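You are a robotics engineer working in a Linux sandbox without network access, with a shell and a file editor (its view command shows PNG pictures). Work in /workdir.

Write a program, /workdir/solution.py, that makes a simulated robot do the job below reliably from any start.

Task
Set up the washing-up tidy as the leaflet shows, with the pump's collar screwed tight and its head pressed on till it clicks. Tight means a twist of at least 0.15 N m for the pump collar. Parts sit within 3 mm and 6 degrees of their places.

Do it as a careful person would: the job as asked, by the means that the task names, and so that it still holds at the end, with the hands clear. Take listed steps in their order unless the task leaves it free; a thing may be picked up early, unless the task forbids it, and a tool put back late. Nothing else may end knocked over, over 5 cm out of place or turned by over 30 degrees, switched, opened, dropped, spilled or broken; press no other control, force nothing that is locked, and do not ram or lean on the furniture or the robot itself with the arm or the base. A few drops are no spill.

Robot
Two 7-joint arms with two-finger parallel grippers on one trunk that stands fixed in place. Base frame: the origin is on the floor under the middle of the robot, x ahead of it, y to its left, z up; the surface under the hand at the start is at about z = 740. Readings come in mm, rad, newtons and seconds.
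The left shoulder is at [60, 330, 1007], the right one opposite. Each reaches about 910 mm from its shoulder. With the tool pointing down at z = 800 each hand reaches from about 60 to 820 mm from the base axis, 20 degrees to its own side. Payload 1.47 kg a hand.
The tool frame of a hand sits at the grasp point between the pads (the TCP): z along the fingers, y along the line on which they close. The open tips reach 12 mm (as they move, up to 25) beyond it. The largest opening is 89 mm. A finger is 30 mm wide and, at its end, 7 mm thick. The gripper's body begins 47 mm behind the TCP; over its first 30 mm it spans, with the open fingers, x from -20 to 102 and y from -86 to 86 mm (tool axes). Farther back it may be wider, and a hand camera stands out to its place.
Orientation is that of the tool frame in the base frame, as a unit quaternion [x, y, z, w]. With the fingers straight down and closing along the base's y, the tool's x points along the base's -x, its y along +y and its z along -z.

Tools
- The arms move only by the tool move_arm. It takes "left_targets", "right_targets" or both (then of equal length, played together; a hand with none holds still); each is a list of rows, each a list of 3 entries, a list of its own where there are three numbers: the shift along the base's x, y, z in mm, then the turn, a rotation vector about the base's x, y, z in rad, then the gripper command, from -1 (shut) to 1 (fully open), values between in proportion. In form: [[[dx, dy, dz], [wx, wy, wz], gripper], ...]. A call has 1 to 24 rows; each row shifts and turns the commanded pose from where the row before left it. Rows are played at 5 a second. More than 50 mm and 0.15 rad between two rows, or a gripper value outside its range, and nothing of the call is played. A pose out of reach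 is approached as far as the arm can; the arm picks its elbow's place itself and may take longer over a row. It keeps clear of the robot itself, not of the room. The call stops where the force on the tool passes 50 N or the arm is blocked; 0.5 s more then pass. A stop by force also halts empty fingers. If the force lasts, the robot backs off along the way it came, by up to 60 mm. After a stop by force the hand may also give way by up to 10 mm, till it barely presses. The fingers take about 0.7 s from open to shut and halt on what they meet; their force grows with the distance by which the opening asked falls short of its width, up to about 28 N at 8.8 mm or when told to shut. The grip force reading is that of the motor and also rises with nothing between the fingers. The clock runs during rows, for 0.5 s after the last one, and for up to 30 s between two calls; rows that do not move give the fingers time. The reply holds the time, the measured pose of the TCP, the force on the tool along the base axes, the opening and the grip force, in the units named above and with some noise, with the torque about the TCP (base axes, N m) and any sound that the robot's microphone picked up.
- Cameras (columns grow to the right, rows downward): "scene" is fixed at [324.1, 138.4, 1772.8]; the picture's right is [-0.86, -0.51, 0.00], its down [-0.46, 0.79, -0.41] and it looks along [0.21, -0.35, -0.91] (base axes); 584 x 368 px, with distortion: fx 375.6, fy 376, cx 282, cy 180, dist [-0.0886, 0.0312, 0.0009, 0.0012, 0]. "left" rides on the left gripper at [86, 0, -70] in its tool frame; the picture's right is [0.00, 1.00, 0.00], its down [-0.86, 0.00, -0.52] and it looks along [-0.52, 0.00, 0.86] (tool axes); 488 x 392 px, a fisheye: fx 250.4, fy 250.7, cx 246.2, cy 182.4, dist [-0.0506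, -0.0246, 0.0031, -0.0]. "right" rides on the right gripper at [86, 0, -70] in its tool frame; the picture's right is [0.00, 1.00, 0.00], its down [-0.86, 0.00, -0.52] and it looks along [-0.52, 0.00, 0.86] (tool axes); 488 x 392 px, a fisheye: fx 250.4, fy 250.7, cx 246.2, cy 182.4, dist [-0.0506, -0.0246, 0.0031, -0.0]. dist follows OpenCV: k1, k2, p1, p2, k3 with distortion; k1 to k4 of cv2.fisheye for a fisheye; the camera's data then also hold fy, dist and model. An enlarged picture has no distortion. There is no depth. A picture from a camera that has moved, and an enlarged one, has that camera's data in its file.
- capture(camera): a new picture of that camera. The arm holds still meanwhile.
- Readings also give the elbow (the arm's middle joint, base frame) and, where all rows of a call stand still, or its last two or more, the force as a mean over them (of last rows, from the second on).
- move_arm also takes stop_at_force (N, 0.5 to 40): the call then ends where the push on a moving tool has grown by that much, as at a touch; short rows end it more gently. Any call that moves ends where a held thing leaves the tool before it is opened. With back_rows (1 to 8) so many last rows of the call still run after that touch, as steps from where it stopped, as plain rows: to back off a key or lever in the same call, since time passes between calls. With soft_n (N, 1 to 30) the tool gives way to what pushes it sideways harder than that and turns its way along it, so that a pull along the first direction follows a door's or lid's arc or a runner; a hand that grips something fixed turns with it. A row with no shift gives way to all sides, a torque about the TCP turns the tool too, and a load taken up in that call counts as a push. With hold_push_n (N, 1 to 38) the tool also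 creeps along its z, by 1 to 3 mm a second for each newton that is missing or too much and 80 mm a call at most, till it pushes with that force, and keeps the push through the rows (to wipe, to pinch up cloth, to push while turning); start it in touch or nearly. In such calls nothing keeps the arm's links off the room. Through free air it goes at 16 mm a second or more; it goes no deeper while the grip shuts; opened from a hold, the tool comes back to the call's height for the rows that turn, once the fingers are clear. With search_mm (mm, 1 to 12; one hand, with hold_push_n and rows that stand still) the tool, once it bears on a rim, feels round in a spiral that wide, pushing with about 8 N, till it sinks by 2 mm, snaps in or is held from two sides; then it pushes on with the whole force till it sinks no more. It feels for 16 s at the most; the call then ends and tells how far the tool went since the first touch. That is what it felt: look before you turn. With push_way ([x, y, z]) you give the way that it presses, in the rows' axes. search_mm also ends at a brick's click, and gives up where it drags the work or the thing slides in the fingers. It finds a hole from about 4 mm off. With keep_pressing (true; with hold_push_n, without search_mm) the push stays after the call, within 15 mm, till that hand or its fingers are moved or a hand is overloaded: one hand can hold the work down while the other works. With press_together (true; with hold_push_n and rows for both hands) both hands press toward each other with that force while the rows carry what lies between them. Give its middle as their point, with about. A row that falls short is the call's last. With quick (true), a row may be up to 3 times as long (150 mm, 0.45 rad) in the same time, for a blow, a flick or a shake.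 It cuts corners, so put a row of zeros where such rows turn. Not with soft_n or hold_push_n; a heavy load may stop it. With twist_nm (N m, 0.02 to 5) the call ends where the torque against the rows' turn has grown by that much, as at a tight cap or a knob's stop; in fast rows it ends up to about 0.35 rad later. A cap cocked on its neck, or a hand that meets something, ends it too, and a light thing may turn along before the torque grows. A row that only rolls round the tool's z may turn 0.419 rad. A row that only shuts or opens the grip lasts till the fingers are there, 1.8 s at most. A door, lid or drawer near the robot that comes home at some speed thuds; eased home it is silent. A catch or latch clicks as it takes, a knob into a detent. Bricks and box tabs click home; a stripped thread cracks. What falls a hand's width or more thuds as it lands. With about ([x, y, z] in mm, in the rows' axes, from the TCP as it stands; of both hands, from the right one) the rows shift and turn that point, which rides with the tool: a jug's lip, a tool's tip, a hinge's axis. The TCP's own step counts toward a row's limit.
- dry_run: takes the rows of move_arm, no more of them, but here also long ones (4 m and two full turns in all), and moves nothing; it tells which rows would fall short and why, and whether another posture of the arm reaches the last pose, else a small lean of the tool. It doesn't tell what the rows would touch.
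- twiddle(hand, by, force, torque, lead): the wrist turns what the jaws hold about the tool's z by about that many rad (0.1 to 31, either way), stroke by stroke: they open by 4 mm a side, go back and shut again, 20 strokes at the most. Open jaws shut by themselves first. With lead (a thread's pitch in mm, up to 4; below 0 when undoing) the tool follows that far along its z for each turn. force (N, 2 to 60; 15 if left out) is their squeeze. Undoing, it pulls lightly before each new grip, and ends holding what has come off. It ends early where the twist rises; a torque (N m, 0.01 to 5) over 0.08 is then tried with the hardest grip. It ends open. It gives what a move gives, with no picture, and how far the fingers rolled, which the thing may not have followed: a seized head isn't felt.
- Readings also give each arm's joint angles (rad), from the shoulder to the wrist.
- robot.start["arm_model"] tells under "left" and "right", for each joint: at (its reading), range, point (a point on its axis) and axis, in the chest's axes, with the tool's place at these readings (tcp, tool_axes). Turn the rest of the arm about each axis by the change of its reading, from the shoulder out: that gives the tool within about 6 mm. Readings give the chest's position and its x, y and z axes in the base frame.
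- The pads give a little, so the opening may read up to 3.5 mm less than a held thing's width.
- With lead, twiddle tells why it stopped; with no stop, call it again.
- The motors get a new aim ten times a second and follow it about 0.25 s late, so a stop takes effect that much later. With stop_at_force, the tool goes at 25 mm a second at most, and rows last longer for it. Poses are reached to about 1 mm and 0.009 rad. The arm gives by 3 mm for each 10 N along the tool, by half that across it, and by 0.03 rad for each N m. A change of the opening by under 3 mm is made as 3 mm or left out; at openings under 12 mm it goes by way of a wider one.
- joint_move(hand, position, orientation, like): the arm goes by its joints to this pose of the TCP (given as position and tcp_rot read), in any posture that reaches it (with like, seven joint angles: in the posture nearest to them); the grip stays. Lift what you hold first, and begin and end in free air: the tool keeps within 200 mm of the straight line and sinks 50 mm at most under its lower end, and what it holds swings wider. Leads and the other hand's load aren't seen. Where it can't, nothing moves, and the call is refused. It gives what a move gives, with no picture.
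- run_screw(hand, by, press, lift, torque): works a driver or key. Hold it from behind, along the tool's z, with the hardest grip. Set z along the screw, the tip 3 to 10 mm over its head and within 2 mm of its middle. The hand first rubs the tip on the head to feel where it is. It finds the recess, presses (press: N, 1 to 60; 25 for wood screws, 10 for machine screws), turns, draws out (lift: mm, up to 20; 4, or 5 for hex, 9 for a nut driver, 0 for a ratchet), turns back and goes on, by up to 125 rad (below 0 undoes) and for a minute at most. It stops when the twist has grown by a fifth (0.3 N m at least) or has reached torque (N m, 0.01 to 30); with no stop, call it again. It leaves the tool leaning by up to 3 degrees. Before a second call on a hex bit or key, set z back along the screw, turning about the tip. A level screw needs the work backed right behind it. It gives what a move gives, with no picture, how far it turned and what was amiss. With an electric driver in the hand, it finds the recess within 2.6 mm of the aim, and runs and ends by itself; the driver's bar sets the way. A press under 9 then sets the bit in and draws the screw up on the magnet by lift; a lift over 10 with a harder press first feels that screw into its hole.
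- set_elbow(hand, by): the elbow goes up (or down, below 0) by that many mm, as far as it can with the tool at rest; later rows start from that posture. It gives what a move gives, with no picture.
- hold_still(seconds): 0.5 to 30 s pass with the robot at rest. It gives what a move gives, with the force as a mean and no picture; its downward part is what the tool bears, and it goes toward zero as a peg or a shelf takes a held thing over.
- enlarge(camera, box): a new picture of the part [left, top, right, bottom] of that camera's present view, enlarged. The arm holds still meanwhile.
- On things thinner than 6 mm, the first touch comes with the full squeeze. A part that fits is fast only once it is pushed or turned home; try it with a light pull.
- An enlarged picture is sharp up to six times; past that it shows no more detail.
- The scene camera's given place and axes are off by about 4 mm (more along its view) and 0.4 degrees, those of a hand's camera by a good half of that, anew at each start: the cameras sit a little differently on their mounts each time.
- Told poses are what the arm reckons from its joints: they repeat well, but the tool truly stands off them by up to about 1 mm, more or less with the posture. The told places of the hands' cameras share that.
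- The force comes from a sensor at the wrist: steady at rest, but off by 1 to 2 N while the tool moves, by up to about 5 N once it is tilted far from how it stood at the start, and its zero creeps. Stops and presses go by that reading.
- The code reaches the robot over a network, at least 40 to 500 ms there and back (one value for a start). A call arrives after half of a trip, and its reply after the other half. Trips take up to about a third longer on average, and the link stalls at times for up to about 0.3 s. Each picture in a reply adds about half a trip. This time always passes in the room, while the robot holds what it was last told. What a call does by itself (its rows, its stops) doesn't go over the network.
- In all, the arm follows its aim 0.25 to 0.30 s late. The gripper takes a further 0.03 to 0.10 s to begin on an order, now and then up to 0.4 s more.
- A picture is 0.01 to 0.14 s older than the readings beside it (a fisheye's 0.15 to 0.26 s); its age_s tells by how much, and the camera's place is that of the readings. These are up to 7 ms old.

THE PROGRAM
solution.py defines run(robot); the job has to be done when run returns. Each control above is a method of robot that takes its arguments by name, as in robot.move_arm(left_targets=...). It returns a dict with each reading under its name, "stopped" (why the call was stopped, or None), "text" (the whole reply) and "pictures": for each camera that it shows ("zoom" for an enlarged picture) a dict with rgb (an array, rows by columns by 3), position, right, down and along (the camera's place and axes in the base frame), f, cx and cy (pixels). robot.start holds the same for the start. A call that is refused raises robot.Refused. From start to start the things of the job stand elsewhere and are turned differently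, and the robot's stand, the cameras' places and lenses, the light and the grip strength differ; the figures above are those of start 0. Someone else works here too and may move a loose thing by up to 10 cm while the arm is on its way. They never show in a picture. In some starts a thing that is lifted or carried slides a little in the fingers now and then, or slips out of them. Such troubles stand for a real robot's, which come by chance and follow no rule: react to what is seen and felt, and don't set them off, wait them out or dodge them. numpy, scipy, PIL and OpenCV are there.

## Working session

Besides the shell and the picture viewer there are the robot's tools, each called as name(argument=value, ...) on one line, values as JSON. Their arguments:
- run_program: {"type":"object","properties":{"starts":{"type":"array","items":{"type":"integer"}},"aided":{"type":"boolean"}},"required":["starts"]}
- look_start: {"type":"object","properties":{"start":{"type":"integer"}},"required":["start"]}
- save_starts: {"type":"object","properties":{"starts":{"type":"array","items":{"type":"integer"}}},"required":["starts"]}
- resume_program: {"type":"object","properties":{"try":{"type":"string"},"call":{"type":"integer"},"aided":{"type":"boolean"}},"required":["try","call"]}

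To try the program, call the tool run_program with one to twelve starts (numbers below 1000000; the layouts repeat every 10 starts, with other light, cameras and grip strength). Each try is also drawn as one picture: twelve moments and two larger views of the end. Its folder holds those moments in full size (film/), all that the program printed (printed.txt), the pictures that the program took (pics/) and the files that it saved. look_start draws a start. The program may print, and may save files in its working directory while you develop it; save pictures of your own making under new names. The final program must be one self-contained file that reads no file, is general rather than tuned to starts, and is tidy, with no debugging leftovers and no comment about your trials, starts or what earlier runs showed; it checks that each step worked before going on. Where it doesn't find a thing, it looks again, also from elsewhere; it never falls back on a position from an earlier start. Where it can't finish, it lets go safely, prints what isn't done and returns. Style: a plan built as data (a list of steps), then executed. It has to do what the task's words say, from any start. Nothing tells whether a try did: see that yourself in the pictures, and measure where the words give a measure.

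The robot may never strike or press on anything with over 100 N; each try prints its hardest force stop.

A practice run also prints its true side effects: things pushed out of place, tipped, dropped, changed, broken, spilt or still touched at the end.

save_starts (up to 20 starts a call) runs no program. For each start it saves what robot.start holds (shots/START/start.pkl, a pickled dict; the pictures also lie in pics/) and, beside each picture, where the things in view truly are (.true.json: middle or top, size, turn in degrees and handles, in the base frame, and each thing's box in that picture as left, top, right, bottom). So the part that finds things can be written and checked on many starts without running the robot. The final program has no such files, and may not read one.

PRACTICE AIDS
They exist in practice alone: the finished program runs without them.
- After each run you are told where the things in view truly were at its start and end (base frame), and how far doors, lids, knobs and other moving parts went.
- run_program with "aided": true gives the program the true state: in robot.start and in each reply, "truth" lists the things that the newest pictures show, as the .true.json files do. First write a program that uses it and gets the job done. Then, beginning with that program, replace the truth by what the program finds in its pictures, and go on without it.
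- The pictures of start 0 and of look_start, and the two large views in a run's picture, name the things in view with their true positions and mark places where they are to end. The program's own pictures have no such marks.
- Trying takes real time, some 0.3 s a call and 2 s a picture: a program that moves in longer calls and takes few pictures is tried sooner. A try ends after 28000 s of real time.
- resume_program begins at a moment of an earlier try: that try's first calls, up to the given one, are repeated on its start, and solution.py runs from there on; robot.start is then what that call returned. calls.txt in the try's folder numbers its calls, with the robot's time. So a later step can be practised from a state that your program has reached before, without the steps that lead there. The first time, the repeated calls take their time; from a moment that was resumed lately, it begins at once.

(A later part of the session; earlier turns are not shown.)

```bash
cd /workdir; wc -l src/*.py; cat src/e_search.py
```

```text
   196 src/a_geometry.py
   149 src/b_body.py
   273 src/c_things.py
   283 src/d_vision.py
   231 src/e_search.py
   292 src/f_room.py
   184 src/g_rig.py
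   240 src/h_sight.py
   395 src/j_job.py
  2243 total


# ---------------------------------------------------------------- searching pictures for a thing

BENCH = np.array([[250, -680], [1050, 680]])    # the corners of the area in which things are sought
BINS = 8                                        # edge directions that are told apart
UNBOUNDED = 5000                                # a depth beyond everything
ASPECTS = spread_ways(128)
CHANCE = np.random.default_rng(1)


def tones_of(rgb):
    """Colours as warmth, greenness and lightness, each on a log scale."""
    red, green, blue = np.moveaxis(np.log(rgb), -1, 0)
    return np.stack([red - blue, green - (red + blue) / 2, green], axis=-1)


@lru_cache(None)
def sketches(mesh):
    """For each aspect of a mesh: 40 edge points, the directions of those edges, and 12 points on its faces."""
    skin, normals = mesh.scatter(150)
    drawn = []
    for aspect in ASPECTS:
        axes = rot(turn_onto(Z, -aspect))
        camera = Pinhole(pose_of(mesh.middle + (400 + mesh.radius) * aspect, axes), 500, (0, 0))
        points, ways, _ = camera.edge_points(mesh, np.eye(4), 160)
        facing = np.where(camera.hidden(skin, [(mesh, np.eye(4))]), -1, normals @ aspect)
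        faces = skin[facing >= min(0.35, facing.max())]
        points, ways, faces = (each[np.linspace(0, len(each) - 1, count).astype(int)]
                               for each, count in ((points, 40), (ways, 40), (faces, 12)))
        drawn.append(np.vstack([points, points + ways, faces]))
    return np.array(drawn, np.float32)


class Relief:
    """The height of whatever is known to stand on the bench: of what can bear a thing, and of what is only in the way."""
    CELL = 3.0

    def __init__(self, things):
        self.heights, self.roofs = (np.full((np.ptp(BENCH, axis=0) / self.CELL).astype(int), level, np.float32) for level in (TABLE, 0))
        for thing in things:
            points = carry(thing.pose, thing.skin)
            np.maximum.at(self.heights if thing.bears else self.roofs, self.cells(points), np.float32(points[:, 2]))
        self.heights, self.roofs = (cv2.erode(cv2.dilate(each, np.ones((3, 3))), np.ones((5, 5))) for each in (self.heights, self.roofs))

    def cells(self, points):
        cells = np.clip(((points[..., :2] - BENCH[0]) / self.CELL).astype(int), 0, np.array(self.heights.shape) - 1)
        return cells[..., 0], cells[..., 1]

    def ground(self, points):
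        """The height of the bench or the board under these points."""
        return np.minimum(self.heights[self.cells(points)], TABLE + 10)

    def admits(self, thing, poses):
        """Which poses leave the thing in front of what is only in the way."""
        points = carry(poses, thing.balls[::6, :3])
        return (points[..., 2] > self.roofs[self.cells(points)] - 8).all(axis=-1)

    def settle(self, thing, poses):
        """The poses raised or lowered till the thing touches what is under it."""
        points = carry(poses, thing.feet)
        return shifted(poses, np.outer((self.heights[self.cells(points)] - points[..., 2]).max(axis=1), Z))


class Evidence:
    """What one view tells of a thing: where edges run, where its colour shows, and how far the sight is free."""

    def __init__(self, view, thing, others):
        self.view, self.thing, self.maps = view, thing, {}
        self.scale = float(view.f * max(-view.pose[2, 2], 0.4) / (view.eye[2] - TABLE - 20))
        self.free, self.distances = self.free_depths(others), self.edge_distances(others)
        off = (tones_of((view.rgb + 3) / view.arm.white) - tones_of(thing.colour)) / (0.18, 0.06, 0.5)
        self.tint = cv2.dilate(np.float32(1 / (1 + ((off ** 2).sum(axis=2) / 3) ** 2)), self.disc(1))

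    def disc(self, radius):
        return cv2.getStructuringElement(cv2.MORPH_ELLIPSE, (2 * round(radius * self.scale) + 1,) * 2)

    def nearest_depths(self, clouds, radius):
        """For each pixel, the depth of the nearest of these points, each taken as a disc of that radius."""
        depths = np.full(self.view.size[::-1], UNBOUNDED, np.float32)
        for pixels, depth in map(self.view.project, clouds):
            shown = self.view.inside(pixels, 0) & (depth > 1)
            np.minimum.at(depths, tuple(pixels[shown].astype(int).T[::-1]), depth[shown])
        return cv2.erode(depths, self.disc(radius))

    def free_depths(self, others):
        """How far each pixel sees past the robot and the other things."""
        free = self.nearest_depths([carry(other.pose, other.skin) for other in others], 2.5) + 15
        for (column, row), depth, radius in zip(*self.view.project(self.view.balls[:, :3]), self.view.balls[:, 3]):
            if depth > radius + 5:
                cv2.circle(free, (int(column), int(row)), int((radius + 1) * self.view.f / depth), 0, -1)
        return np.pad(free[3:-3, 3:-3], 3)

    def edge_distances(self, others):
        """For each direction, how far each pixel is from an edge that runs about that way and isn't another thing's."""
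        outlines = [carry(other.pose, self.view.edge_points(other.mesh, other.pose, int(8 * other.mesh.radius))[0]) for other in others]
        edges, across = self.view.edge_map
        edges = edges & (self.nearest_depths(outlines, 3) == UNBOUNDED)
        return np.array([cv2.distanceTransform(np.uint8(~edges | (np.abs(np.cos(across - way)) > 0.36)), cv2.DIST_L2, 3)
                         for way in np.arange(BINS) * np.pi / BINS])

    def spots(self, pixels):
        """Flat indices into the picture."""
        column, row = (np.clip(pixels[..., i], 0, self.view.size[i] - 1).astype(np.int32) for i in (0, 1))
        return row * self.view.size[0] + column

    def appeal(self, points):
        """How much the picture looks like the thing round each point, and whether it shows the point."""
        reach = self.thing.mesh.radius * self.scale
        crossed = [cv2.blur(np.float32(edges < 2 * self.scale), (int(2 * reach) | 1,) * 2) for edges in self.distances]
        busy = np.max([np.minimum(crossed[i], crossed[i - BINS // 2]) for i in range(BINS // 2)], axis=0)
        tinted = cv2.blur(self.tint, (int(0.6 * reach) | 1,) * 2)
        pixels, depth = self.view.project(points)
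        spots = self.spots(pixels)
        shown = self.free.take(spots) > depth
        return shown * (np.minimum(busy * self.thing.mesh.radius, 2) * tinted).take(spots), shown

    def tally(self, poses, blur):
        """For each pose, sums over its sketch: edge points met, edge points shown, face points in its colour, face points shown."""
        view, mesh = self.view, self.thing.mesh
        local = (inv(view.pose) @ poses).astype(np.float32)
        middles = carry(local, mesh.middle[None])[:, 0]
        live = view.inside(middles[:, :2] / np.maximum(middles[:, 2:], 1) * view.f + view.centre, -mesh.radius * self.scale / 2)
        aspect = (np.einsum('ni,nij->nj', -middles[live], local[live, :3, :3]) @ ASPECTS.T).argmax(axis=1)
        points = carry(local[live], sketches(mesh)[aspect])
        pixels = points[..., :2] / np.maximum(points[..., 2:], 1) * np.float32(view.f) + view.centre.astype(np.float32)
        spots = self.spots(pixels)
        shown = self.free.take(spots) > points[..., 2]
        bins = np.rint(heading(pixels[:, 40:80] - pixels[:, :40]) * (BINS / np.pi)).astype(np.int32) % BINS
        met = self.nearness(blur).take(bins * self.free.size + spots[:, :40]) / 100
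        sums = np.zeros((4, len(poses)))
        sums[:, live] = [part.mean(axis=1) for part in (met * shown[:, :40], shown[:, :40],
                                                        self.tint.take(spots[:, 80:]) * shown[:, 80:], shown[:, 80:])]
        return sums * min(self.scale, 1)

    def nearness(self, blur):
        """For each direction and pixel: how near an edge is, less what mere clutter would give, in hundredths."""
        if blur not in self.maps:
            near = 100 * np.exp(-0.5 * np.minimum(self.distances / float(max(blur * self.scale, 1.2)), 5) ** 2)
            self.maps[blur] = np.int8([each - 0.6 * cv2.blur(each, (int(14 * blur * self.scale) | 1,) * 2) for each in near])
        return self.maps[blur]


class Search:
    """Seeks a thing that lies still among other things, in some views."""

    def __init__(self, thing, views, others):
        self.thing, self.views, self.bodies = thing, views, [(other.mesh, other.pose) for other in others]
        self.evidence = [Evidence(view, thing, others) for view in views]
        self.relief = Relief(other for other in others if other not in thing.stack)

    def rate(self, poses, blur):
        """How well the pictures bear out each pose by its edges, and by its colour."""
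        met, edges, tinted, faces = sum(each.tally(poses, blur) for each in self.evidence)
        return met / (edges + 0.35), tinted / (faces + 0.02)

    def merits(self, poses, blur):
        edges, colour = self.rate(poses, blur)
        return edges * (0.15 + colour) * self.relief.admits(self.thing, poses)

    def scatter(self, rest, area, count):
        """Poses like `rest`, some of them leaning, strewn over those spots of an area that look promising."""
        spots = np.column_stack([CHANCE.uniform(*area, (6 * count, 2)), np.zeros(6 * count)])
        spots[:, 2] = self.relief.heights[self.relief.cells(spots)]
        appeal, shown = np.sum([each.appeal(spots + carry(rest, self.thing.mesh.middle)) for each in self.evidence], axis=0)
        odds = (appeal / (shown + 0.5)) ** 2 + 1e-9
        leaning = CHANCE.random((count, 1)) < (0.3 if self.thing.pinches else 0)
        axes = rot(CHANCE.normal(size=(count, 3)) * (0.4, 0.4, 0) * leaning) @ rot(np.outer(CHANCE.uniform(*self.thing.headings, count), Z))
        return pose_of(CHANCE.choice(spots, count, p=odds / odds.sum()), axes) @ rest

    def climb(self, poses, litter=14):
        """Improves the best of many poses by random steps; gives (merit, pose) pairs."""
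        thing, middle, radius = self.thing, self.thing.mesh.middle, self.thing.mesh.radius
        blur, broods = max(4.5, 0.09 * radius), poses[:, None]
        for keep in np.geomspace(len(poses) / 40, 20, 6).astype(int):
            broods = self.relief.settle(thing, broods.reshape(-1, 4, 4)).reshape(broods.shape)
            merits = self.merits(broods.reshape(-1, 4, 4), blur).reshape(broods.shape[:2])
            best = np.argsort(-merits.max(axis=1))[:keep]
            parents, merits = broods[best, merits.argmax(axis=1)[best]], merits.max(axis=1)[best]
            blur = max(0.75 * blur, 1.5)
            steps = CHANCE.normal(size=(keep, litter, 6)) * blur * CHANCE.uniform(0.2, 1.3, (keep, litter, 1))
            steps[:, 0] = 0
            turns = rot(steps[..., 3:].reshape(-1, 3) * (1 if thing.pinches else Z) / radius).reshape(keep, litter, 3, 3)
            broods = pose_of(carry(parents, middle[None]) + steps[..., :3], turns @ parents[:, None, :3, :3]) @ pose_of(-middle)
        return list(zip(merits, parents))

    def candidates(self, area, homes=(), count=12000):
        """The likeliest poses in an area or among those of the homes, the best first."""
        found = [max(zip(1.6 * self.merits(poses, 2.0), poses), key=itemgetter(0)) for poses in homes]
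        for rest in self.thing.rests:
            for merit, pose in self.climb(self.scatter(rest, area, count)):
                spot = carry(pose, self.thing.mesh.middle)[:2]
                if length(spot - np.clip(spot, *area)) < 30:
                    found.append((merit, pose))
        found.sort(key=itemgetter(0), reverse=True)
        distinct, alike = [], 0.04 * self.thing.mesh.radius + 1.2
        for merit, pose in found:
            if merit > max(0.5 * found[0][0], 0.05) and all(self.thing.apart(pose, other) > alike for other in distinct):
                distinct.append(pose)
                MERITS[id(pose)] = merit  # dev
        return distinct

    def refine(self, pose):
        """Fits the thing from this pose; it is taken to lie level on what is under it unless the pictures speak against that."""
        thing = self.thing
        free = Guess(thing, pose, LOOSE, ground=self.relief.ground) if thing.pinches else Guess(thing, pose, 2 * LEVEL)
        fit([free], self.views, self.bodies, WIDE + FINE)
        ups = (np.array(thing.rests)[:, None] @ spins(thing.sides))[..., 2, :3].reshape(-1, 3) @ free.pose[:3, :3].T
        up = ups[np.argmax(ups[:, 2])]
        if angle_between(up, Z) > 16 * DEG:
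            return free
        flat = twisted(free.pose, np.hstack([np.zeros(3), turn_onto(up, Z)]), free.middle)
        settled = self.relief.settle(thing, flat[None])[0]
        level = Guess(thing, settled, GROUNDED) if abs(settled[2, 3] - flat[2, 3]) < 4 else Guess(thing, flat, LEVEL)
        fit([level], self.views, self.bodies, WIDE[-1:] + FINE)
        return level if level.score > 0.88 * free.score else free

    def convinces(self, guess):
        """Whether a fit has the thing's edges and colour, in a place where it can be."""
        doubted = self.thing.wiry and (guess.scores < SURE)[guess.shares > 0.5].any()
        return (guess.score > SURE and guess.closure > CLOSED and not doubted and self.relief.admits(self.thing, guess.pose)
                and self.rate(guess.pose[None], 2.0)[1][0] > 0.3)

    def best(self, poses):
        """The best fit from any of these poses, an upright one being preferred; None if none is convincing."""
        guesses = [self.refine(pose) for pose in poses]
        for guess in guesses: note(self, guess)  # dev
        best = max(filter(self.convinces, guesses), key=lambda guess: guess.gain * (1 + 0.15 * guess.pose[2, 2]), default=None)
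        best = best and refit(best, self.views, self.bodies)
        if guesses: show(best or guesses[0], self.views, self.bodies, best is None)  # dev
        return best
```

```bash
cd /workdir; cat src/h_sight.py
```

```text
# ---------------------------------------------------------------- finding and measuring the things

TALLEST = TABLE + 170                           # no part stands higher
AREA = np.array([(-270, -560), (370, 500)])     # where parts may lie, from the tray's middle
NEARBY = 190                                    # a lost part is first sought this far round its last place
TILES = [(-70, -280), (220, -280), (220, 0), (-70, 0), (-70, 290), (220, 290)]


def corners(thing, margin, pose=None):
    """The corners of the box round a thing."""
    box = zip(thing.mesh.points.min(axis=0) - margin, thing.mesh.points.max(axis=0) + margin)
    return carry(thing.pose if pose is None else pose, list(itertools.product(*box)))


def landmarks(thing, pose=None):
    return carry(thing.pose if pose is None else pose, thing.balls[5::10, :3])


def patch(centre, half):
    """Points spread over a square of the bench."""
    return np.array([(centre[0] + a, centre[1] + b, TABLE + 20) for a, b in itertools.product((-half, 0, half), repeat=2)])


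def nearer_arm(rig, point):
    return min(rig.arms, key=lambda arm: abs(arm.pivots[0, 1] - point[1]))


def two_views(rig, points, frame, but, worker=None):
    """Pictures of `frame` by both cameras, from different sides; a worker's camera stays where it is."""
    if worker is None:
        worker = nearer_arm(rig, points.mean(axis=0))
        if length((rig.other(worker).tool[:3, 3] - points.mean(axis=0))[:2]) < 150:
            rig.park(rig.other(worker))
        rig.watch(worker, points, but=but)
    rig.watch(rig.other(worker), points, [(worker.tool @ CAMERA)[:3, 3]], but)
    views = [view for view in (rig.snap(rig.other(worker), frame), rig.snap(worker, frame)) if view]
    if not views:
        raise Setback('neither camera faces the work')
    return views


def identify(rig, thing, pose, worker=None):
    """Takes a close look at where a thing is thought to lie; gives its best fit there or near by, if any is convincing."""
    views = two_views(rig, landmarks(thing, pose), corners(thing, 22, pose), thing.stack, worker)
    search = Search(thing, views, rig.placed(*thing.stack))
    rivals = search.candidates(carry(pose, thing.mesh.middle)[:2] + [[-30], [30]], rig.homes(thing), 2400)
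    return search.best([pose] + rivals[:4])


def confirm(rig, thing, worker=None):
    """Sees that a thing still lies about where it did, and takes its pose anew."""
    guess = identify(rig, thing, thing.pose, worker)
    if guess is None:
        thing.lose()
        raise Setback(f'the {thing.name} is not where it was')
    thing.move_to(guess.pose)


def single_out(rig, thing, poses):
    """Looks closely at up to three of these places, till one shows the thing plainly; it takes the best pose seen."""
    guesses = []
    for _ in range(3):
        if poses and not any(guess.closure > PLAIN for guess in guesses):
            guesses += filter(None, [identify(rig, thing, poses[0])])
            poses = [pose for pose in poses if length(carry(pose - poses[0], thing.mesh.middle)) > 25]
    if guesses:
        thing.move_to(max(guesses, key=attrgetter('closure')).pose)


def look_over(rig, centre, earlier):
    """Pictures a square of the bench from above, from another side than the earlier pictures of it."""
    arm = nearer_arm(rig, centre)
    if abs(rig.other(arm).tool[1, 3] - centre[1]) < 330:
        rig.park(rig.other(arm))
    rig.watch(arm, patch(centre, 80), [view.eye for view in earlier], [rig.things.tray], (400, 470), 0.95)
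    return [view for view in [rig.snap(arm, patch(centre, 165))] if view]


def whereabouts(thing, middle, reach):
    """The corners of the area in which a thing may lie: clear of the walls, and within reach of its last place."""
    area = middle + AREA + thing.mesh.radius * np.array([(0, 1), (-1, 0)])
    return area if thing.last is None else np.clip(carry(thing.last, thing.mesh.middle)[:2] + [[-reach], [reach]], *area)


def seek(rig, things):
    """Looks for lost things: first round where they last were, then all over the bench, then from other sides."""
    middle = rig.things.tray.latest[:2, 3]
    nearby = [tuple(carry(thing.last, thing.mesh.middle)[:2]) for thing in things if thing.last is not None]
    tiles, pictures = [tuple(middle + tile) for tile in TILES], {}
    for arm in rig.arms:
        rig.park(arm)
    with rig.keeping_above(TALLEST):
        for centres, reach in [(2 * nearby, NEARBY)] + 3 * [(tiles, np.inf)]:
            for centre in centres:
                pictures[centre] = pictures.get(centre, []) + look_over(rig, centre, pictures.get(centre, []))
            views = sum(pictures.values(), [])
            if centres is tiles:
                measure(rig, [Guess(thing, thing.pose, GROUNDED) for thing in (rig.things.board, rig.things.leaflet)], views)
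            for thing in (thing for thing in things if thing.pose is None and views):
                poses = Search(thing, views, rig.placed(*thing.stack)).candidates(whereabouts(thing, middle, reach), rig.homes(thing))
                log('  seek', thing.name, [(carry(p, thing.mesh.middle).round().tolist(), round(float(MERITS[id(p)]), 2)) for p in poses[:3]])  # dev
                holders = [seat.pose for seat in rig.seats_of(thing) if seat.base is rig.things.board and thing.last is None]
                single_out(rig, thing, holders + poses)
            if all(thing.pose is not None for thing in things):
                return


def trace(rig, seat):
    """Looks for a lost part in its seat, wherever that is by now; one that is covered by others is taken to be there."""
    if seat.base.pose is not None:
        with suppress(Setback):
            confirm(rig, seat.base)
    need(rig, seat.base, seat.frame)
    if seat.part.riders:
        seat.part.move_to(seat.pose)
    else:
        single_out(rig, seat.part, [seat.pose])


def need(rig, *things):
    """Makes sure that the poses of these things are known."""
    for thing in things:
        for seat in vars(rig.seats).values():
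            if thing.pose is None and seat.part is thing and thing in seat.base.riders:
                trace(rig, seat)
        if thing.pose is None:
            seek(rig, [thing])
        if thing.pose is None:
            raise Setback(f'the {thing.name} is not to be found')


def find_fixture(rig, thing, views):
    """Seeks the board, the tray or the leaflet, either way round, and stands it on what is known; tells whether it was found."""
    search = Search(thing, views, rig.placed())
    poses = search.candidates(BENCH, count=30000)[:4]
    guess = search.best(poses + [pose @ turned(np.pi * Z) for pose in poses[:1] if thing.bears])
    if guess:
        thing.pose = search.relief.settle(thing, levelled(guess.pose, thing.mesh.middle)[None])[0]
    return guess is not None


def overview(rig):
    """Finds the board, then the tray on it, then the leaflet, in wide pictures from high up."""
    missing, views = [rig.things.board, rig.things.tray, rig.things.leaflet], []
    for _ in range(3):
        for arm in rig.arms:
            centre = (640, 0.35 * arm.pivots[0, 1])
            rig.park(rig.other(arm))
            rig.watch(arm, patch(centre, 100), [view.eye for view in views if view.arm is arm], (), (520, 600), 0.9)
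            views += [view for view in [rig.snap(arm, patch(centre, 330))] if view]
            arm.white = np.median([view.rgb[::4, ::4] for view in views if view.arm is arm], axis=(0, 1, 2))
        while find_fixture(rig, missing[0], views):
            missing.pop(0)
            if not missing:
                return
    raise Setback(f'the {missing[0].name} is not in sight')


def calibrate(rig):
    """Finds how the cameras sit on their mounts, from pictures of the tray from six sides."""
    tray, views = rig.things.tray, []
    for _, arm in itertools.product(range(3), rig.arms):
        rig.park(rig.other(arm))
        rig.watch(arm, landmarks(tray), [view.eye for view in views if view.arm is arm], [tray], (280, 340))
        views += [view for view in [rig.snap(arm, corners(tray, 12))] if view]
    guess, = fit([Guess(tray, tray.pose, GROUNDED * [1, 1, 0.25, 1, 1, 1])], views, [], WIDE + FINE, True, 500)
    show(guess, views, [])  # dev
    for arm in rig.arms: log('   mount', np.round(twist_between(np.eye(4), arm.mount, np.zeros(3)) * [1, 1, 1, 57.3, 57.3, 57.3], 2))  # dev
    if guess.score < SURE:
        raise Setback('the tray is not where it seemed to be')
    tray.pose = guess.pose


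def survey(rig):
    """Finds everything afresh. The hands stay high till all that they could catch on is known; a low part may turn up later."""
    things = rig.things
    tall, low = [things.barrel, things.rail, things.flask, things.cradle, things.brush], [things.dish, things.head, things.collar]
    rig.forget()
    overview(rig)
    rig.floor = TALLEST
    calibrate(rig)
    seek(rig, tall + low)
    need(rig, *tall)
    rig.floor = TABLE


def measure(rig, guesses, views):
    """Fits the guesses to the views together. Things that fit take their new poses; the others are given back."""
    others = [(thing.mesh, thing.pose) for thing in rig.placed(*(guess.thing for guess in guesses))]
    for guess in guesses:
        guess.pose = refit(guess, views, others + [other.body for other in guesses if other is not guess]).pose
    fit(guesses, views, others, FINE[1:])
    for guess in guesses: show(guess, views, others + [g.body for g in guesses if g is not guess], guess.score < KEPT)  # dev
    for guess in reversed(guesses):
        if guess.score > KEPT:
            guess.thing.move_to(guess.pose)
    for arm in rig.arms:
        if arm.held:
            arm.hold = inv(arm.tool) @ arm.held.pose
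    return [guess.thing for guess in guesses if guess.score <= KEPT]


def guess_hold(rig, arm, views, count=10000):
    """A guess at the pose of what is held, which may have slid or swung between the pads."""
    slides, swings = CHANCE.normal(0, (9, 0.5, 9), (count, 3)), np.outer(CHANCE.uniform(-1.8, 1.8, count), Y)
    poses = arm.tool @ pose_of(slides, rot(swings)) @ arm.hold
    merits = Search(arm.held, views, rig.placed(arm.held)).merits(poses, 3.0)
    return Guess(arm.held, arm.held.pose, LOOSE, poses[np.argsort(-merits)[:7]])


def guess_lean(thing):
    """A guess at the pose of a thing that was stood up and may have tipped."""
    return Guess(thing, thing.pose, LOOSE, [thing.pose @ turned(5 * DEG * axis) for axis in (X, Y, -X, -Y)])


def guess_upright(thing):
    return Guess(thing, levelled(thing.pose, thing.mesh.middle), LEVEL)


def seat_views(rig, seat, worker=None):
    """Two pictures of a part and the rim of its seat."""
    rim = carry(seat.pose, list(itertools.product((-25, 25), (-25, 25), (seat.depth - 15, seat.depth))))
    points = np.vstack([landmarks(seat.part)[::2], rim[1::2] + 8 * Z])
    return two_views(rig, points, np.vstack([corners(seat.part, 10), rim]), seat.part.stack, worker)


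def inspect(rig, seat, worker=None):
    """Measures a part against its seat and tells whether it sits there."""
    part, base = seat.part, seat.base
    guesses = [guess_lean(part)] if seat.hides_base else [guess_lean(part), guess_upright(base)]
    unseen = measure(rig, guesses, seat_views(rig, seat, worker))
    if part in unseen or (unseen and not seat.holds):
        for thing in unseen:
            thing.lose()
        raise Setback(f'the {unseen[0].name} is not seen in its place')
    log('   seated miss', np.round(seat.miss * [1, 1, 1, 57.3, 57.3, 57.3], 1), seat.holds, 'askew', np.round(seat.askew[3:] / DEG, 1))  # dev
    base.riders = base.riders | {part} if seat.holds else base.riders - {part}
    return seat.holds
```

```bash
cd /workdir; cat src/c_things.py
```

```text
# ---------------------------------------------------------------- the things

ROUND = 24          # a round thing counts as having this many equal sides
UPRIGHT, UPSIDE_DOWN = np.eye(3), rot(np.pi * X)
ON_SIDE, ON_END = rot(90 * DEG * X), rot(90 * DEG * Y)
GRIP = np.dtype([('tool', float, (4, 4)), ('width', float), ('flaw', float), ('stand_off', float)])


@dataclass
class Pinch:
    """A place where the pads may close on a thing, from any side."""
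    centre: tuple
    axes: list          # the lines on which they may close
    width: float
    depth: float        # how far the tips reach past the centre
    flaw: float = 0.0   # how much worse it holds than the best pinch
    aside: float = 0.0  # how far off the pads' middle the centre lies, either way


def fan(axis, about, count=ROUND):
    """Directions all round `about`, beginning with `axis`."""
    return list(rot(np.outer(np.arange(count) * 2 * np.pi / count, about)) @ axis)


class Thing:
    """A shape with its colour, its ways of resting and of being held, and its pose once that is known.

    The colour is given relative to the bench's.
    """

    def __init__(self, name, pieces, colour, sides=1, rests=(UPRIGHT,), pinches=(), bears=True, wiry=False, headings=(-np.pi, np.pi)):
        self.name, self.mesh, self.colour = name, Mesh(*pieces), np.array(colour, float)
        self.sides, self.pinches = sides, pinches
        self.bears = bears          # whether other things can lie on it
        self.wiry = wiry            # whether any straight edge may pass for it in a single picture
        self.headings = headings    # between which it may be turned
        self.top = self.mesh.points[:, 2].max() * Z
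        self.rests = [self.resting(axes) for axes in rests]
        self.skin = self.mesh.scatter(int(self.mesh.areas.sum() / (4 if pinches else 9)))[0]
        self.tree = cKDTree(self.skin)
        self.balls = np.column_stack([self.mesh.scatter(120)[0], np.full(120, 3.0)])
        outermost = np.unique((self.mesh.points @ spread_ways(60).T).argmax(axis=0))
        self.feet = np.vstack([self.mesh.points[outermost], self.balls[::5, :3]])
        self.pose = None
        self.last = None        # where it was when it was lost from sight
        self.riders = set()     # the things that are seated on it
        self.stopovers = 0      # how often it has been set down on its way
        self.misses = []        # the grips with which the fingers have missed it

    @property
    def middle(self):
        return carry(self.pose, self.mesh.middle)

    @property
    def stack(self):
        """Itself and all that rides on it."""
        return [self] + [thing for rider in self.riders for thing in rider.stack]

    @property
    def latest(self):
        """Its pose, or the last one known."""
        return self.last if self.pose is None else self.pose

    def lose(self):
        self.last, self.pose = self.latest, None

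    def riders_at(self, pose):
        """All that rides on it, each with the pose that it has when the thing is in `pose`."""
        return [(rider, self.turned_like(pose, self.latest) @ inv(self.latest) @ rider.pose)
                for rider in self.stack[1:] if rider.pose is not None]

    def move_to(self, pose):
        """Takes a newly measured pose; its riders go along."""
        for rider, carried in self.riders_at(pose):
            rider.pose = carried
        self.pose = pose if self.latest is None else self.turned_like(pose, self.latest)

    def turned_like(self, pose, model):
        """Of the poses in which it looks the same as in `pose`, the one nearest to `model`."""
        (xx, xy), (yx, yy) = (inv(pose) @ model)[:2, :2]
        off = np.arctan2(yx - xy, xx + yy)
        return pose @ turned((off if self.sides == ROUND else off - wrapped(off, 2 * np.pi / self.sides)) * Z)

    def apart(self, one, other):
        """How far its surface in one pose lies, on average, from its surface in the other."""
        return self.tree.query(carry(inv(other) @ one, self.balls[:, :3]))[0].mean()

    def resting(self, axes):
        """The pose, turned like this, in which it touches z = 0 with its middle over the origin."""
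        x, y, _ = axes @ self.mesh.middle
        return pose_of((-x, -y, -(self.mesh.points @ axes[2]).min()), axes)

    def grip(self, tool, width, flaw=0.0):
        stand_off = tip_length(width) - carry(inv(tool), self.mesh.points)[:, 2].min() + 20
        return np.array([(tool, width, flaw, stand_off)], GRIP)

    def doubt(self, grips):
        """An extra cost for those grips that are like one that has missed."""
        alike = [np.abs(grips['tool'] - miss['tool'])[:, :3, :3].max(axis=(1, 2)) < 0.3 for miss in self.misses]
        return 3 * sum(alike, np.zeros(len(grips)))

    def gap_to(self, tool, opening):
        """The narrowest gap between it and a hand with this pose in its own frame."""
        balls = moved_balls(tool, hand_balls(opening))
        return (self.tree.query(balls[:, :3], distance_upper_bound=30)[0] - balls[:, 3]).min()

    @cached_property
    def grips(self):
        """All tool poses, in its own frame, at which the open fingers clear it and nothing but the shut pads touches it."""
        grips = []
        for pinch in self.pinches:
            for closing, aside in itertools.product(pinch.axes, {pinch.aside, -pinch.aside}):
                for way in fan(unit(np.cross(closing, Y if abs(closing[1]) < 0.5 else X)), closing, 48):
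                    tool = pose_of(pinch.centre, np.column_stack([np.cross(closing, way), closing, way]))
                    tool = tool @ pose_of((aside, 0, pinch.depth - tip_length(pinch.width)))
                    if self.gap_to(tool, round(pinch.width)) > -0.9 and self.gap_to(tool, gap_for(pinch.width)) > 1.8:
                        grips.append(self.grip(tool, pinch.width, pinch.flaw))
        return np.concatenate(grips)


def tray_shape():
    outer = [ring(120 - i, 52 - i, 10 - i, z) for i, z in ((0, 0), (0, 22.5), (0.45, 23.55), (1.5, 24))]
    pockets = [[ring(half_x + i, half_y + i, corner + i, z, at, steps) for i, z in ((0.8, 24), (0, 20), (0, 9))]
               for at, half_x, half_y, corner, steps in (((-82, 0), 27.3, 27.3, 2.8, 2), ((0, -13), 42.1, 28.3, 2.8, 2),
                                                         ((82, -13), 28.1, 28.1, 28.1, 10))]
    holes = [[ring(r, r, r, z, (x, 37)) for r, z in ((4.7, 24), (3.65, 20), (3.65, 9))] for x in (-25, 95)]
    return ([loft(outer, (True, False)), plate(outer[-1], [hollow[0] for hollow in pockets + holes])]
            + [loft(hollow, (False, True)) for hollow in pockets + holes])


def board_shape():
    return [loft([ring(280, 135, 15, z) for z in (0, 10)]),
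            block((-200, 50, 10), (-170, 80, 54)), block((-62, 108, 10), (82, 128, 54))]


def leaflet_shape():
    """The leaning sheet and, as thin panels, the frames of its pictures."""
    panels = [(a, b, low, high) for low, high in ((98, 185), (185, 270)) for a, b in ((-199, -100), (-100, 0), (0, 99), (99, 199))]
    panels += [(-199, -100, 9, 98), (-100, 49, 9, 98), (55, 192, 17, 78)]
    pieces = [block((-210, 0, 0), (210, 3, 297))]
    pieces += [block((a + 0.1, -0.3, low + 0.1), (b - 0.1, 0.1, high - 0.1)) for a, b, low, high in panels]
    return [(points @ rot(28.5 * DEG * X), faces) for points, faces in pieces]


def cradle_shape():
    return ([block((x - 5, -27, 0), (x + 5, 27, 8)) for x in (-36, 36)]
            + [block((-40.99, y - 4, 8), (40.99, y + 4, 15.5)) for y in (-23, -7.67, 7.67, 23)]
            + [block((-30, y - 2.9, 15.5), (30, y + 2.9, 41.4)) for y in (-23, 23)])


def flask_shape():
    body = [ring(26 - i, 26 - i, 7 - i, z) for i, z in ((2.6, 0), (0.8, 0.8), (0, 2.6), (0, 88.4), (0.8, 90.2), (2.6, 91))]
    neck = [(21.7, 90.5), (19.1, 96.2), (12.1, 100.8), (13.4, 105), (13.4, 118.8), (12.4, 119.9), (10.7, 119.9), (10.7, 91.5)]
    return [loft(body), lathe(neck)]


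def collar_shape():
    profile = [(15, 0), (17.6, 0), (17.6, 16.5), (15.7, 18), (8.6, 18), (8.6, 15.2), (15, 15.2), (15, 0)]
    return [loft([ring(r, r, r, z, steps=10) for r, z in profile], (False, False))]


def rail_shape():
    bend = [(46 + 14 * np.cos(a), 121.5 + 14 * np.sin(a)) for a in np.linspace(0, np.pi / 2, 6)]
    half = [(60, 0), (60, 119.5)] + bend + [(44, 135.5)]
    return [tube(half + [(-x, z) for x, z in half[::-1]], 3)]


def make_things():
    brush = [(20.1, 0), (19.6, 26.5), (20.7, 26.5), (21.1, 30), (20.8, 35), (17.3, 39.7), (11, 41.7), (10.6, 49),
             (15.3, 56), (17, 62), (16.2, 67), (12.3, 70.4), (6, 71.7)]
    barrel = [(2.9, 0), (2.9, 65.5), (8.4, 73.6), (8.4, 105), (13, 105), (13, 107.5), (7.45, 107.5), (7.45, 120.6),
              (4, 123), (4, 137.9), (2.9, 139)]
    dish = [(26, 0), (27, 1), (27, 25), (26, 26), (24.7, 26), (23.7, 25), (23.7, 5)]
    head = [lathe([(4, 12), (4, 0), (10.8, 0), (12, 19.4), (10, 22)]), tube([(9, 16), (37.8, 15.5), (45.1, 11)], 3.3)]
    spout_down = rot(12.5 * DEG * Y)
    return SimpleNamespace(
        tray=Thing('tray', tray_shape(), (0.42, 0.53, 0.49)),
        board=Thing('board', board_shape(), (0.83, 0.63, 0.45)),
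        leaflet=Thing('leaflet', leaflet_shape(), (1.24, 1.24, 1.26), bears=False, headings=(-135 * DEG, -45 * DEG)),
        cradle=Thing('sponge cradle', cradle_shape(), (0.75, 0.59, 0.4), 2, (UPRIGHT, ON_SIDE, ON_END, UPSIDE_DOWN),
                     [Pinch((0, 0, 32), [Y], 52, 11), Pinch((0, 0, 35), [Y], 52, 6, 0.5),
                      Pinch((0, 0, 14), [Y], 54, 8, 1), Pinch((0, 20, 25), [Z, -Z], 34, 8, 2)]),
        dish=Thing('brush dish', [lathe(dish, 12)], (0.8, 0.75, 0.68), ROUND, (UPRIGHT, ON_END, UPSIDE_DOWN),
                   [Pinch((0, 0, 22), [Y], 54, 3.5, 0.5), Pinch((0, 0, 13), [Y], 54, 7), Pinch((0, 19, 13), [Z, -Z], 26, 10, 2),
                    Pinch((0, 22.7, 22), [Y, -Y], 8.7, 3.5, 1.5)]),
        brush=Thing('palm brush', [lathe(brush)], (0.94, 0.79, 0.56), ROUND, (UPRIGHT, ON_END),
                    [Pinch((0, 0, 32), [Y], 42, 7), Pinch((0, 0, 62), [Y], 34, 10, 1)]),
        flask=Thing('flask', flask_shape(), (1.12, 1.07, 1.0), 4, (UPRIGHT, ON_END),
                    [Pinch((0, 0, 80), [Y], 52, 12), Pinch((0, 0, 65), [Y], 52, 12)]),
        barrel=Thing('pump barrel', [lathe(barrel, 8)], (0.92, 0.89, 0.87), ROUND, (rot(84.5 * DEG * Y),),
                     [Pinch((0, 0, 115), [Y], 15, 5), Pinch((0, 0, 125), [Y], 15, 10, 1), Pinch((0, 0, 87), [Y], 17, 6, 2)]),
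        collar=Thing('pump collar', collar_shape(), (0.64, 0.64, 0.62), ROUND, (UPRIGHT, ON_END, UPSIDE_DOWN),
                     [Pinch((0, 0, 10), [Y], 35.5, 6), Pinch((0, 0, 14), [Y], 35.5, 4, 0.7), Pinch((0, 0, 4), [Y], 35.5, 4, 0.7),
                      Pinch((0, 12, 9), [Z, -Z], 18, 8, 2)]),
        head=Thing('pump head', head, (0.29, 0.28, 0.27), 1, (UPRIGHT, spout_down @ ON_SIDE, spout_down @ ON_SIDE.T, ON_END.T, UPSIDE_DOWN),
                   [Pinch((0, 0, 13), fan(Y, Z), 23.5, 8), Pinch((0, 0, 17), fan(Y, Z), 23.5, 5, 0.7),
                    Pinch((0, 0, 5.5), fan(Y, Z), 22, 6, 2, 12), Pinch((0, 0, 7), [Y, -Y], 22.5, 4, 2),
                    Pinch((0, 0, 11), [Z, -Z], 22, 6, 2.5), Pinch((17.5, 0, 13), [X, -X], 59, 7, 4),
                    *(Pinch((29, 0, 15.7), fan(Y, X), 6.6, depth, flaw) for depth, flaw in ((10, 5), (7, 6), (4, 8)))]),
        rail=Thing('cloth rail', rail_shape(), (0.75, 0.7, 0.65), 2, (ON_SIDE,),
                   [Pinch((0, 0, 135.5), fan(Y, X), 6, 9), Pinch((0, 0, 135.5), [Z, -Z], 6, 1.5, 3),
                    Pinch((60, 0, 95), fan(Y, Z), 6, 6, 3), Pinch((60, 0, 95), [X, -X], 6, 1.5, 4),
                    Pinch((60, 0, 55), fan(Y, Z, 8), 6, 6, 4), Pinch((60, 0, 20), fan(Y, Z, 8), 6, 6, 5)], wiry=True))


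@dataclass
class Seat:
    """Where a part belongs: at a point of another thing, upright and in line with a frame."""
    part: Thing
    base: Thing
    at: tuple
    frame: Thing
    depth: float                # how far the part sinks in
    entered: float = 5.0        # how far short of its place it is safely in
    leeway: float = 5.0         # how far aside it may seem to sit; more than its place allows where that guides it
    loose: float = 0.0          # how much higher it sits before it is screwed or pressed home
    push: float = 0.0           # with how many newtons the hand that brings it may press it on
    from_above: float = 0.0     # how much it matters that this hand comes from above
    hides_base: bool = False    # whether too little of the base shows under it to be measured
    slack: tuple = np.inf       # by how many degrees it may stay turned about its x, y and z, where its place lets it turn

    @property
    def pose(self):
        return pose_of(carry(self.base.pose, self.at), rot(heading(self.frame.pose[:3, 0]) * Z))

    @property
    def nearest(self):
        """The seated pose that asks the least turn of the part."""
        return self.part.turned_like(self.pose, self.part.pose)

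    @property
    def miss(self):
        """The shift and turn that would seat the part."""
        return twist_between(self.part.pose, self.nearest, np.zeros(3))

    @property
    def holds(self):
        """Whether the part sits here; one that is fastened later may still be loose."""
        miss = twist_between(self.part.pose, self.nearest, self.part.mesh.middle)
        return (length(miss[:2]) < self.leeway and -self.loose - 4.5 < miss[2] < 4.5
                and length(miss[3:5]) < (12 if self.loose else 5.5) * DEG)

    @property
    def askew(self):
        """The turn that sets the seated part straight, its lean being judged by its top; none where it is straight enough."""
        off = inv(self.nearest) @ self.part.pose
        turn = turn_onto(carry(off, self.part.top), Z) - heading(off[:3, 0]) * Z
        return np.hstack([np.zeros(3), self.nearest[:3, :3] @ np.where(np.abs(turn) > np.multiply(self.slack, DEG), turn, 0)])

    @property
    def likely_poses(self):
        """Poses in which the part may have come to rest here."""
        heights = np.outer(np.arange(0, self.loose + 1, 2.5), Z)
        return (shifted(self.pose, heights)[:, None] @ spins(ROUND)[:ROUND // self.part.sides]).reshape(-1, 4, 4)


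def make_seats(things):
    """The parts' places in the tidy, as the leaflet shows them, and the holders in which two of them come."""
    tray, board = things.tray, things.board
    return SimpleNamespace(
        cradle=Seat(things.cradle, tray, (0, -13, 9), tray, depth=15),
        dish=Seat(things.dish, tray, (82, -13, 9), tray, depth=15),
        brush=Seat(things.brush, things.dish, (0, 0, 5), tray, depth=21, leeway=2.4),
        flask=Seat(things.flask, tray, (-82, 0, 9), tray, depth=15),
        barrel=Seat(things.barrel, things.flask, (0, 0, 15), tray, depth=105),
        collar=Seat(things.collar, things.barrel, (0, 0, 93), tray, depth=46, entered=11, leeway=4, loose=8, from_above=2),
        head=Seat(things.head, things.barrel, (0, 0, 129), tray, depth=10, entered=6.5, leeway=7, loose=8, push=22, from_above=4,
                  hides_base=True, slack=(np.inf, np.inf, 3.5)),
        rail=Seat(things.rail, tray, (35, 37, 9), tray, depth=15, leeway=8, from_above=4, slack=(1.0, 2.5, np.inf)),
        barrel_holder=Seat(things.barrel, board, (-185, 65, 14), board, depth=40),
        rail_holder=Seat(things.rail, board, (10, 118, 14), board, depth=40))
```

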